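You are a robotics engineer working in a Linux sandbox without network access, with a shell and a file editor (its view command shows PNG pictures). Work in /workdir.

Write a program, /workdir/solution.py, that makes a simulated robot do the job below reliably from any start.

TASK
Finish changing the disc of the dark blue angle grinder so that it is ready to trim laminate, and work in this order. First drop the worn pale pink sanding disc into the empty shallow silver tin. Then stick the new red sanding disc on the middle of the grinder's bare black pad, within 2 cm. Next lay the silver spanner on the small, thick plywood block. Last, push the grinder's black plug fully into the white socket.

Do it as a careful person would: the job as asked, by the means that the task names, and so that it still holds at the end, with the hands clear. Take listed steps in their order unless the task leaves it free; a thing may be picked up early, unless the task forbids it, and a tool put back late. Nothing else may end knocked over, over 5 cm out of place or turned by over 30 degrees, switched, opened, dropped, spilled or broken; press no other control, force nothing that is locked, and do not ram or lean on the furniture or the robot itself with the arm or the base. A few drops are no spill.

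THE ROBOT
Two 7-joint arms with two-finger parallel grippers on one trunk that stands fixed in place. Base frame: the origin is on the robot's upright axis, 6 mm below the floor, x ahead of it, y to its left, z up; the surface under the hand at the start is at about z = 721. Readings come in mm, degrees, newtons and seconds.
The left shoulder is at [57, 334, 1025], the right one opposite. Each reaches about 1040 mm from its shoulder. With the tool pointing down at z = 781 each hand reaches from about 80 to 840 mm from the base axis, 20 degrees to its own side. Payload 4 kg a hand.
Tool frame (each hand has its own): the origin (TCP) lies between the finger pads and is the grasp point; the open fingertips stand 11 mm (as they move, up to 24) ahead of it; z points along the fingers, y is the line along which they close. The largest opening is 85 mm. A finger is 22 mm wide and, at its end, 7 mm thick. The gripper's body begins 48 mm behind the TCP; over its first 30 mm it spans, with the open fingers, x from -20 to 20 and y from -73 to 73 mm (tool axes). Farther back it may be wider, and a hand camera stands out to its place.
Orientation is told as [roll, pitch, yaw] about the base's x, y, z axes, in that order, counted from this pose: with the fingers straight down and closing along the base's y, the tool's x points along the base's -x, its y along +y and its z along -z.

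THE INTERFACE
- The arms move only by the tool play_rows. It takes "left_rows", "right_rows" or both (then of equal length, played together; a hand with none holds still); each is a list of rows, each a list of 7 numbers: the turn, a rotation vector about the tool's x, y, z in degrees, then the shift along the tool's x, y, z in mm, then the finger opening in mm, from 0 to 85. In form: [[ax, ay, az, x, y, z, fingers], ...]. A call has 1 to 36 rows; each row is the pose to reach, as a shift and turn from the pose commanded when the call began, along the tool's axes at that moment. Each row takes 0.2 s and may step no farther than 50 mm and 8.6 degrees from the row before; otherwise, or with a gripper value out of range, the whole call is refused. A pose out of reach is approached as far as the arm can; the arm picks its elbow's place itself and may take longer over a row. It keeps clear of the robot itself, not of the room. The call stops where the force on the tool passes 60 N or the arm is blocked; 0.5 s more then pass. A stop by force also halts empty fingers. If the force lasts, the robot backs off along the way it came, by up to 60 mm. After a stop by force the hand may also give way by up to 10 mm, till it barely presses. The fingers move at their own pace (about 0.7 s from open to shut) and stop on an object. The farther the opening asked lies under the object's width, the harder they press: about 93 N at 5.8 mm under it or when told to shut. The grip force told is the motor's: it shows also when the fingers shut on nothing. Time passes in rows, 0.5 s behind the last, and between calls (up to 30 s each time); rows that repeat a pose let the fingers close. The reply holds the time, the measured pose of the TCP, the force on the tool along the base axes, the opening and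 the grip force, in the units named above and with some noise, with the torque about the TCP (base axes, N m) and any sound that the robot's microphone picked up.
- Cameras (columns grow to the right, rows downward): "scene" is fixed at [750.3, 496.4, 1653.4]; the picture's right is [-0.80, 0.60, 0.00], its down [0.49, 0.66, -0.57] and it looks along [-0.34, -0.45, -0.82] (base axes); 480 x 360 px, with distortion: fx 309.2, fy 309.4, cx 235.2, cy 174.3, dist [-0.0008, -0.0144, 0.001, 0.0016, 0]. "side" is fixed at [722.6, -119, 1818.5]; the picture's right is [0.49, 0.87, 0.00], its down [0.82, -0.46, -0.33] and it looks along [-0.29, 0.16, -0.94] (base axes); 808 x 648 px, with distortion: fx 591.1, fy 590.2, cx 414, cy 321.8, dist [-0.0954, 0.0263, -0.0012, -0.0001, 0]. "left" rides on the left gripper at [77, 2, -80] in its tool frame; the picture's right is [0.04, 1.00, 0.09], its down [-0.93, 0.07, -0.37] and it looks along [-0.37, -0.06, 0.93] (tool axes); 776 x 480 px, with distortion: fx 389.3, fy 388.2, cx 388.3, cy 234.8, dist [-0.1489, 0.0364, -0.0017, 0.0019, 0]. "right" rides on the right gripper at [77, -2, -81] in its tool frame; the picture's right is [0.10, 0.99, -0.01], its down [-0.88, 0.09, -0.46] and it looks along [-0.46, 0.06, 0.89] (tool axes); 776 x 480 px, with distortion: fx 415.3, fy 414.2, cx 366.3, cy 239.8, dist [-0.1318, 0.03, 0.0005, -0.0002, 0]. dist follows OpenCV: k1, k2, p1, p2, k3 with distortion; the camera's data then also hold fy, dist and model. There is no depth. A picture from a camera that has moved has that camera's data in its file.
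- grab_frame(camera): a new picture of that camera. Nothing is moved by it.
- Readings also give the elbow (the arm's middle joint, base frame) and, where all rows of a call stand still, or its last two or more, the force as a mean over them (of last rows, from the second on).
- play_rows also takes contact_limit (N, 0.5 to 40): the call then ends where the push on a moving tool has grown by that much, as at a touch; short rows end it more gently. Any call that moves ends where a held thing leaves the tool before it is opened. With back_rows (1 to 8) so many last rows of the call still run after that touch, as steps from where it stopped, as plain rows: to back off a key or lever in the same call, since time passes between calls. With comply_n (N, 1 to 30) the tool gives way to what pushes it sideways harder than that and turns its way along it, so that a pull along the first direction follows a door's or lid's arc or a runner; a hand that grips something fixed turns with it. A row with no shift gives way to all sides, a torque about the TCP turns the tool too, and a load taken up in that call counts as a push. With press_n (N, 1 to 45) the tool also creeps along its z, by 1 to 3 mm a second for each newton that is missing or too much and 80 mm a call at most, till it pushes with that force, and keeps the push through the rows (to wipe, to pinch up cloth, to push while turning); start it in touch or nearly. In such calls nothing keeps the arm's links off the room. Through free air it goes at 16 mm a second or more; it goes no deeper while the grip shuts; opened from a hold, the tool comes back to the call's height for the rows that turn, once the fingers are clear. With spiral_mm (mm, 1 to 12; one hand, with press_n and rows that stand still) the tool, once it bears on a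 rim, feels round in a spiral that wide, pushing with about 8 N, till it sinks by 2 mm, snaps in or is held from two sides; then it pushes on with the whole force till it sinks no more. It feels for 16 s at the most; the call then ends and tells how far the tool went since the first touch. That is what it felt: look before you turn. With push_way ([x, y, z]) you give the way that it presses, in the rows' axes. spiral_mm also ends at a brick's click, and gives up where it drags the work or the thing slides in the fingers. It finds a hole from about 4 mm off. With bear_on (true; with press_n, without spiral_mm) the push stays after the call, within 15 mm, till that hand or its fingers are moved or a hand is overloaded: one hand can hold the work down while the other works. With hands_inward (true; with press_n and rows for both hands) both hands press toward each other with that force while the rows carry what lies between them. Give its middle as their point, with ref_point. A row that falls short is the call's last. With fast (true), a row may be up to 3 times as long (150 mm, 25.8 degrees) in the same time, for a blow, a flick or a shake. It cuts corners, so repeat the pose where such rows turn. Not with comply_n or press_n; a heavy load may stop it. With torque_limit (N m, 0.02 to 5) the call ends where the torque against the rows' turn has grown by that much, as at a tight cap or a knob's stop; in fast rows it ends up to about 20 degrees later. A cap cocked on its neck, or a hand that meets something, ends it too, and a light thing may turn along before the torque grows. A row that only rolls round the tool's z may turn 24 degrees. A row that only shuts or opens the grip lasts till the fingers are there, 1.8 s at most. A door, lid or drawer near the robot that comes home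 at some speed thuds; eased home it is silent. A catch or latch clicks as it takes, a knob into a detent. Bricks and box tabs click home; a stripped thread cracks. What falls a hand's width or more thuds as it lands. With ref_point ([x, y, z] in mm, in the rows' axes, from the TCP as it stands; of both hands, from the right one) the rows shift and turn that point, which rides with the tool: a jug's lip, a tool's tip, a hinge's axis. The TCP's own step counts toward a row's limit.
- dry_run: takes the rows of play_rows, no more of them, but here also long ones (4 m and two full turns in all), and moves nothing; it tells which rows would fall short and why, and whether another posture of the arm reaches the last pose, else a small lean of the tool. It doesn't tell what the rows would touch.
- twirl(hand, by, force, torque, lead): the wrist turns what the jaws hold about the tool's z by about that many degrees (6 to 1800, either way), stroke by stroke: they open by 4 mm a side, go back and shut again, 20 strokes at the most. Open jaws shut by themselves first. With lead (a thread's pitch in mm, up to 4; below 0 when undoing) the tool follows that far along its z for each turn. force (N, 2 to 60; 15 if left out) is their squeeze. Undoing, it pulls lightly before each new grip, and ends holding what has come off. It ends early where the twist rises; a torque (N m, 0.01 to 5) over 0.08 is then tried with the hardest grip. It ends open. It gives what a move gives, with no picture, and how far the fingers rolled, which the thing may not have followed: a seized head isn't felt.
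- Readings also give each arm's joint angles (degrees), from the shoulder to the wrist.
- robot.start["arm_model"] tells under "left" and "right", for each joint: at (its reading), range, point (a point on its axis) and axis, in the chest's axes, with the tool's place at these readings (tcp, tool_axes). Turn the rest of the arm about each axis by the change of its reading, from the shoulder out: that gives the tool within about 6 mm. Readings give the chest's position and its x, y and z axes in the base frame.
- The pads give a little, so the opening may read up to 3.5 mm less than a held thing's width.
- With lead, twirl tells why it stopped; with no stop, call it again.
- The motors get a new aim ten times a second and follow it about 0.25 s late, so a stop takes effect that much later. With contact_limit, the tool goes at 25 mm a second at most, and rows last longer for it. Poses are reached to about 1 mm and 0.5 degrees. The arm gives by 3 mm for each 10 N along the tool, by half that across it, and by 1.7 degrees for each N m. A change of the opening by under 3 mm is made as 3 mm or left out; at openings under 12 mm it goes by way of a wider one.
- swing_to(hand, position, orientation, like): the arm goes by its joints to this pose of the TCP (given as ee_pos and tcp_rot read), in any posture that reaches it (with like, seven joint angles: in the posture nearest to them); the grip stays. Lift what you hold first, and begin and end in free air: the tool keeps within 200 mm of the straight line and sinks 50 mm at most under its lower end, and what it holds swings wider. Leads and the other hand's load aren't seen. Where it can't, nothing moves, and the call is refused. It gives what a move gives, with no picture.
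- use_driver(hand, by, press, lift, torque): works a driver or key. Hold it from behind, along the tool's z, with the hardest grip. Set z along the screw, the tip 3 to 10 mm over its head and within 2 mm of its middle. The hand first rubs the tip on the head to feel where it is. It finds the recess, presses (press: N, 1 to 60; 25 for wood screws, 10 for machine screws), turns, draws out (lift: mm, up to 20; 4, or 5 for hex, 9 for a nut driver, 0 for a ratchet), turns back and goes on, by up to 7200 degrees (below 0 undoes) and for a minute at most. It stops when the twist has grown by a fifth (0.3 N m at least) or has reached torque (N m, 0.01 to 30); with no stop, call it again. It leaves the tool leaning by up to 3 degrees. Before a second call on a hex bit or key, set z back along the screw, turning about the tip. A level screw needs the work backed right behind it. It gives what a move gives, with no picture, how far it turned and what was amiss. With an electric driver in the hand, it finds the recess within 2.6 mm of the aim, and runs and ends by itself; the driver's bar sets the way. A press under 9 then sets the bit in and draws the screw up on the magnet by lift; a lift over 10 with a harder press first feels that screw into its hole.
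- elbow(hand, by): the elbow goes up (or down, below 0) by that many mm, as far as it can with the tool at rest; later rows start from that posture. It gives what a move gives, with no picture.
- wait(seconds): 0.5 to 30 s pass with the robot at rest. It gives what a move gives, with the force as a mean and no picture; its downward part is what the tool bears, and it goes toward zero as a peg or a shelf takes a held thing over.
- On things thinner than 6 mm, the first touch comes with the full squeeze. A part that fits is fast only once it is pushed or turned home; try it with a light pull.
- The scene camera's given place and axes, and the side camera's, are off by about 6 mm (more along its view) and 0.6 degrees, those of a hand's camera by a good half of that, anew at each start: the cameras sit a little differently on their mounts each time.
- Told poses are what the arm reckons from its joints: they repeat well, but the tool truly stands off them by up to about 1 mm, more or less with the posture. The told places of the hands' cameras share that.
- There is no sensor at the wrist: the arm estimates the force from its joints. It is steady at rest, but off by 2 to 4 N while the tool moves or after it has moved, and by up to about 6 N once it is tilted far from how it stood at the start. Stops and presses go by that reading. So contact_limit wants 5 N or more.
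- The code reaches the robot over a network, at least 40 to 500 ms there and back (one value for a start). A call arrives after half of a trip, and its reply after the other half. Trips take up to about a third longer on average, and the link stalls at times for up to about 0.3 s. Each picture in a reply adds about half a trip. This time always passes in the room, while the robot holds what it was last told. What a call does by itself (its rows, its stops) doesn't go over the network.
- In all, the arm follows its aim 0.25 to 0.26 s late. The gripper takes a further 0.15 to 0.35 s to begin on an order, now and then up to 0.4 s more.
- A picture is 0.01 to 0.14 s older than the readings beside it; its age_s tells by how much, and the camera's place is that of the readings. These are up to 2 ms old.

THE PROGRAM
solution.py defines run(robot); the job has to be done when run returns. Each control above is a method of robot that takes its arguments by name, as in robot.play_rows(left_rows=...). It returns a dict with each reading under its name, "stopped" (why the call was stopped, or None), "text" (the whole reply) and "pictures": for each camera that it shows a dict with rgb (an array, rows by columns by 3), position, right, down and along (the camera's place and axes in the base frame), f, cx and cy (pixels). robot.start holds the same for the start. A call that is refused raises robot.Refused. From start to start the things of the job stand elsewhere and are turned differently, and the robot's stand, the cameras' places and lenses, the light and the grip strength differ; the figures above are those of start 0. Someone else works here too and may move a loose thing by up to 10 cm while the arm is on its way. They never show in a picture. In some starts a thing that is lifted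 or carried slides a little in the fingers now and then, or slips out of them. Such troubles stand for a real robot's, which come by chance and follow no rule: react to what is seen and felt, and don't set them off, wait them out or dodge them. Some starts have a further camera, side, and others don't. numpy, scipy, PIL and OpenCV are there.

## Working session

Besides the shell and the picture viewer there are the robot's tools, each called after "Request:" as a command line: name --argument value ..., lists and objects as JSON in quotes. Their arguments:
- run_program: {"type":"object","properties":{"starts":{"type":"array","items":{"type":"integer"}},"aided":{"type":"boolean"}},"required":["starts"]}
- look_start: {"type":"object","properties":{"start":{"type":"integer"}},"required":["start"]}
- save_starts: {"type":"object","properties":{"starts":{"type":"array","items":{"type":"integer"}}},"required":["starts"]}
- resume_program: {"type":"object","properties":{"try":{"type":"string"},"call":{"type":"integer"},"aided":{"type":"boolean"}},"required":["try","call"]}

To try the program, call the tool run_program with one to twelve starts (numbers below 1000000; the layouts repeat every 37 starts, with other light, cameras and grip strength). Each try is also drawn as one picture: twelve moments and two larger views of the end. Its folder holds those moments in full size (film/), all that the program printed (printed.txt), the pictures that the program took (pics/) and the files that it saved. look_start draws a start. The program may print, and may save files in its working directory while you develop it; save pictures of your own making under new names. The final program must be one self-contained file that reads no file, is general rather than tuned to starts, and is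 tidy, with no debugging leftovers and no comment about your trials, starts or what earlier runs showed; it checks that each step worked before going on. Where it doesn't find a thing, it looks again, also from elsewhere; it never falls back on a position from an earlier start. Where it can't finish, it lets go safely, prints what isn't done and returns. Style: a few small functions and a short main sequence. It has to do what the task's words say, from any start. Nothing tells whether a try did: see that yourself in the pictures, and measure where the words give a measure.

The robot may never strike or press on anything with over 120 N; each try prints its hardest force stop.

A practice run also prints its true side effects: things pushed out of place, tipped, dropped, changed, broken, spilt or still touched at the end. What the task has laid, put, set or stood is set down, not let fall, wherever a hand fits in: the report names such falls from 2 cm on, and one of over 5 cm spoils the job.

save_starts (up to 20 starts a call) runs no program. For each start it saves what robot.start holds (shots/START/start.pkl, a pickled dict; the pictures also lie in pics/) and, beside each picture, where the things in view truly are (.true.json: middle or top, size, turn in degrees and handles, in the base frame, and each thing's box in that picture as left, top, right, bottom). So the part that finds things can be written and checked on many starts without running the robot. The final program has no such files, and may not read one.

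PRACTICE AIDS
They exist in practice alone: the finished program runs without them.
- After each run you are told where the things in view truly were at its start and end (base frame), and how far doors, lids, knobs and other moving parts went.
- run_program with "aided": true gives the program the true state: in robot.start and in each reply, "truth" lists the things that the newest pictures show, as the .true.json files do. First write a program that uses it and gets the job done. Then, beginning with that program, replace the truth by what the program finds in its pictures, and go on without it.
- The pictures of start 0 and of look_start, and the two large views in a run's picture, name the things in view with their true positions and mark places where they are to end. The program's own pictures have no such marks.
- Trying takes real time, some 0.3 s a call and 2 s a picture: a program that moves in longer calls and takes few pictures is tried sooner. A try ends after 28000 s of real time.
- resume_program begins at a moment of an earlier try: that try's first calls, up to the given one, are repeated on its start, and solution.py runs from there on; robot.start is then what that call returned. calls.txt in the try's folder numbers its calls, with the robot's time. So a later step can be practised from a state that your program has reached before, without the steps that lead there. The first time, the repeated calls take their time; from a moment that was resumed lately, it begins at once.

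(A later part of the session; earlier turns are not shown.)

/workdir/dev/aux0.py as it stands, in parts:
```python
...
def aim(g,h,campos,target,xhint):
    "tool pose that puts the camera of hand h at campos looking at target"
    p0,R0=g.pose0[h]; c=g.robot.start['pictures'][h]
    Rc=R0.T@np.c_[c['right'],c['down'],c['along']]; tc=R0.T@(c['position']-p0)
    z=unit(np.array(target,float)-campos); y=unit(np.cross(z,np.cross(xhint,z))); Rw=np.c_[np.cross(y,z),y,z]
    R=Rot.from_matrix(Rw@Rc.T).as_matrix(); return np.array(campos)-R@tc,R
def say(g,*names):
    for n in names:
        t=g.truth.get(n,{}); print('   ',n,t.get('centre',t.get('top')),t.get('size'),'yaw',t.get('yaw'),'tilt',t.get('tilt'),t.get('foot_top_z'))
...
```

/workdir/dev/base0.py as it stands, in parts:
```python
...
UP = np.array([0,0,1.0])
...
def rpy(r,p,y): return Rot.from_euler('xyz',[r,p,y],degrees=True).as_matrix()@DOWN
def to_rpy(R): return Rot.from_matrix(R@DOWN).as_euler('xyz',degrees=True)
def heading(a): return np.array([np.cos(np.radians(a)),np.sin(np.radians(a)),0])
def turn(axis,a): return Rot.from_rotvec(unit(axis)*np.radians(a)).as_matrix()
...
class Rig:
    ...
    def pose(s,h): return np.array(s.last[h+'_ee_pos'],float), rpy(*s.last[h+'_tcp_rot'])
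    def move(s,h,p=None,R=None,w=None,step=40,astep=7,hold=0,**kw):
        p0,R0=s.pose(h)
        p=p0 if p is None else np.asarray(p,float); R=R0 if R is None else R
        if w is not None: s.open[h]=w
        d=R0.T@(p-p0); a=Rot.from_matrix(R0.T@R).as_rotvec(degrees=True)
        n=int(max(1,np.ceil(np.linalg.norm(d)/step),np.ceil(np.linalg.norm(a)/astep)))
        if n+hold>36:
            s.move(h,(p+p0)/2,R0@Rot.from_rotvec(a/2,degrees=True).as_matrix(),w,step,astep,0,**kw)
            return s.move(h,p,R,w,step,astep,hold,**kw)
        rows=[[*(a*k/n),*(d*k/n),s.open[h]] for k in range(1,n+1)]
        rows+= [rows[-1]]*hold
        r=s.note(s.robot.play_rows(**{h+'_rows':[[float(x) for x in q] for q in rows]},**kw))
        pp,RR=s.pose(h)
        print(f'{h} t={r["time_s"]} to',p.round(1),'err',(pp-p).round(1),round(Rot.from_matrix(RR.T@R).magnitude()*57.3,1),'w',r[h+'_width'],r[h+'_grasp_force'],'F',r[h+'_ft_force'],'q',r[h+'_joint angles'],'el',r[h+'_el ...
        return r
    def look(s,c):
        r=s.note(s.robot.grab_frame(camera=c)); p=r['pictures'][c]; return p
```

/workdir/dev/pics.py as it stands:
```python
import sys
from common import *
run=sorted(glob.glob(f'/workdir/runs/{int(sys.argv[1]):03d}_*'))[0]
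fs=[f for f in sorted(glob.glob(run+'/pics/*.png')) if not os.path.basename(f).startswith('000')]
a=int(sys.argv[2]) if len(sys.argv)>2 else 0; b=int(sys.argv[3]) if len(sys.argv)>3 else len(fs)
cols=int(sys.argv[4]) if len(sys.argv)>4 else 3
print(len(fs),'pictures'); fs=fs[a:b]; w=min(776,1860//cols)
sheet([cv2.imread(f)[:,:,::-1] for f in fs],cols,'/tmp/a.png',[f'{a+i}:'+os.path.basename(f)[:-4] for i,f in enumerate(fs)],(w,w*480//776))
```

View /tmp/a.png

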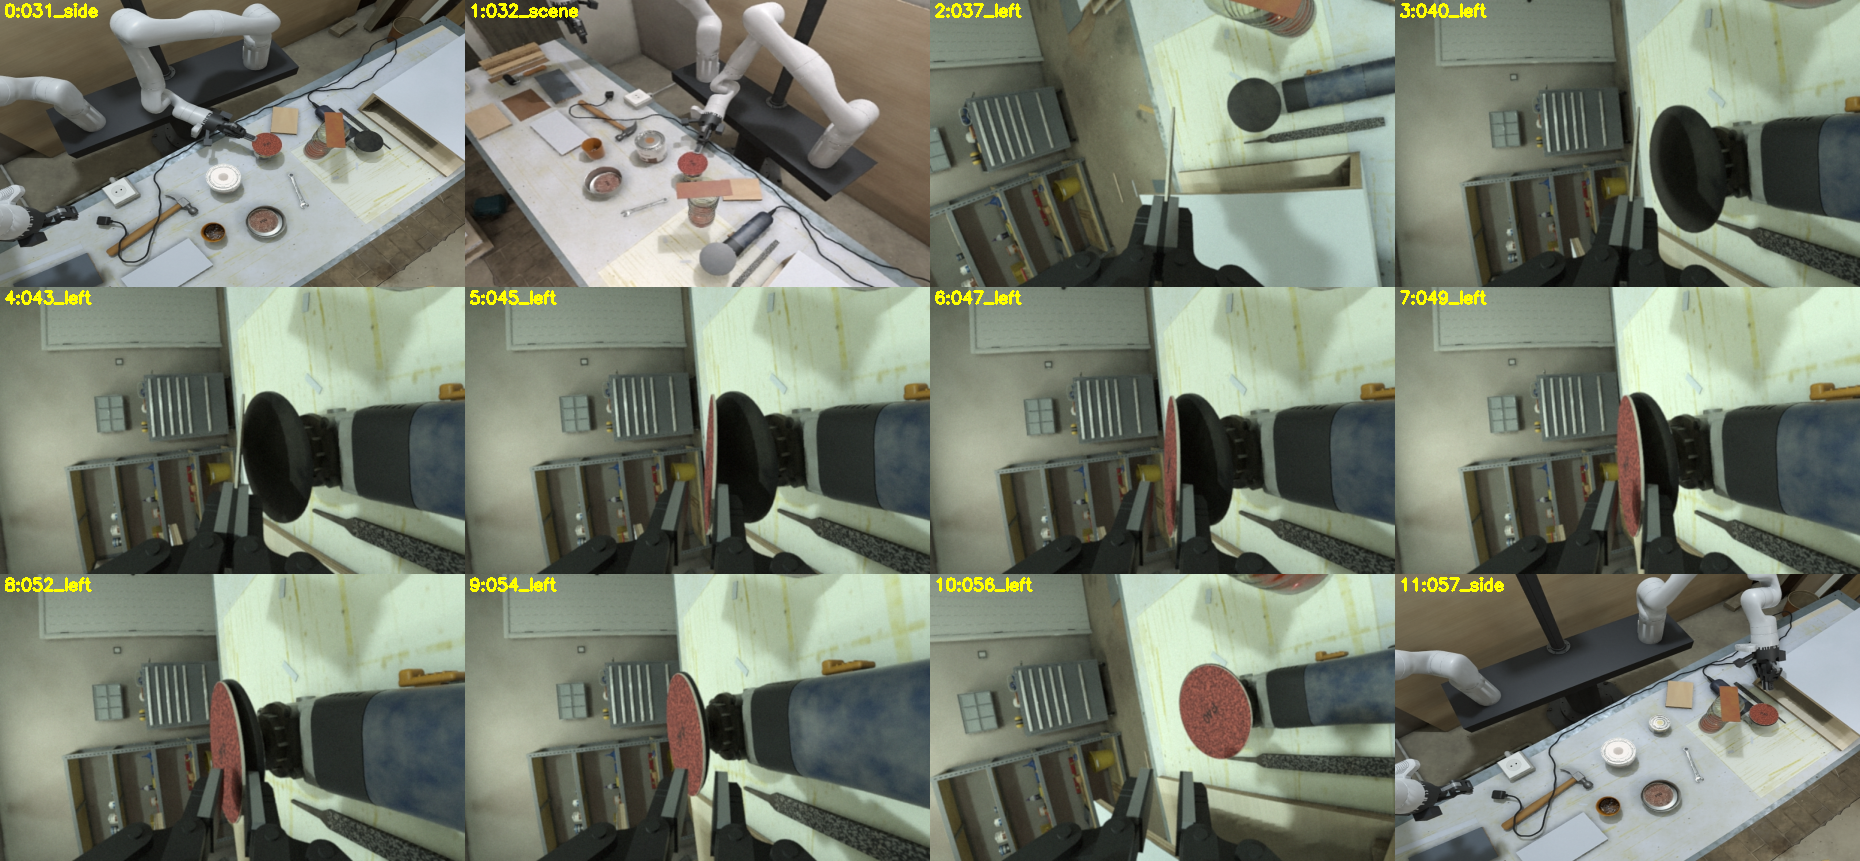

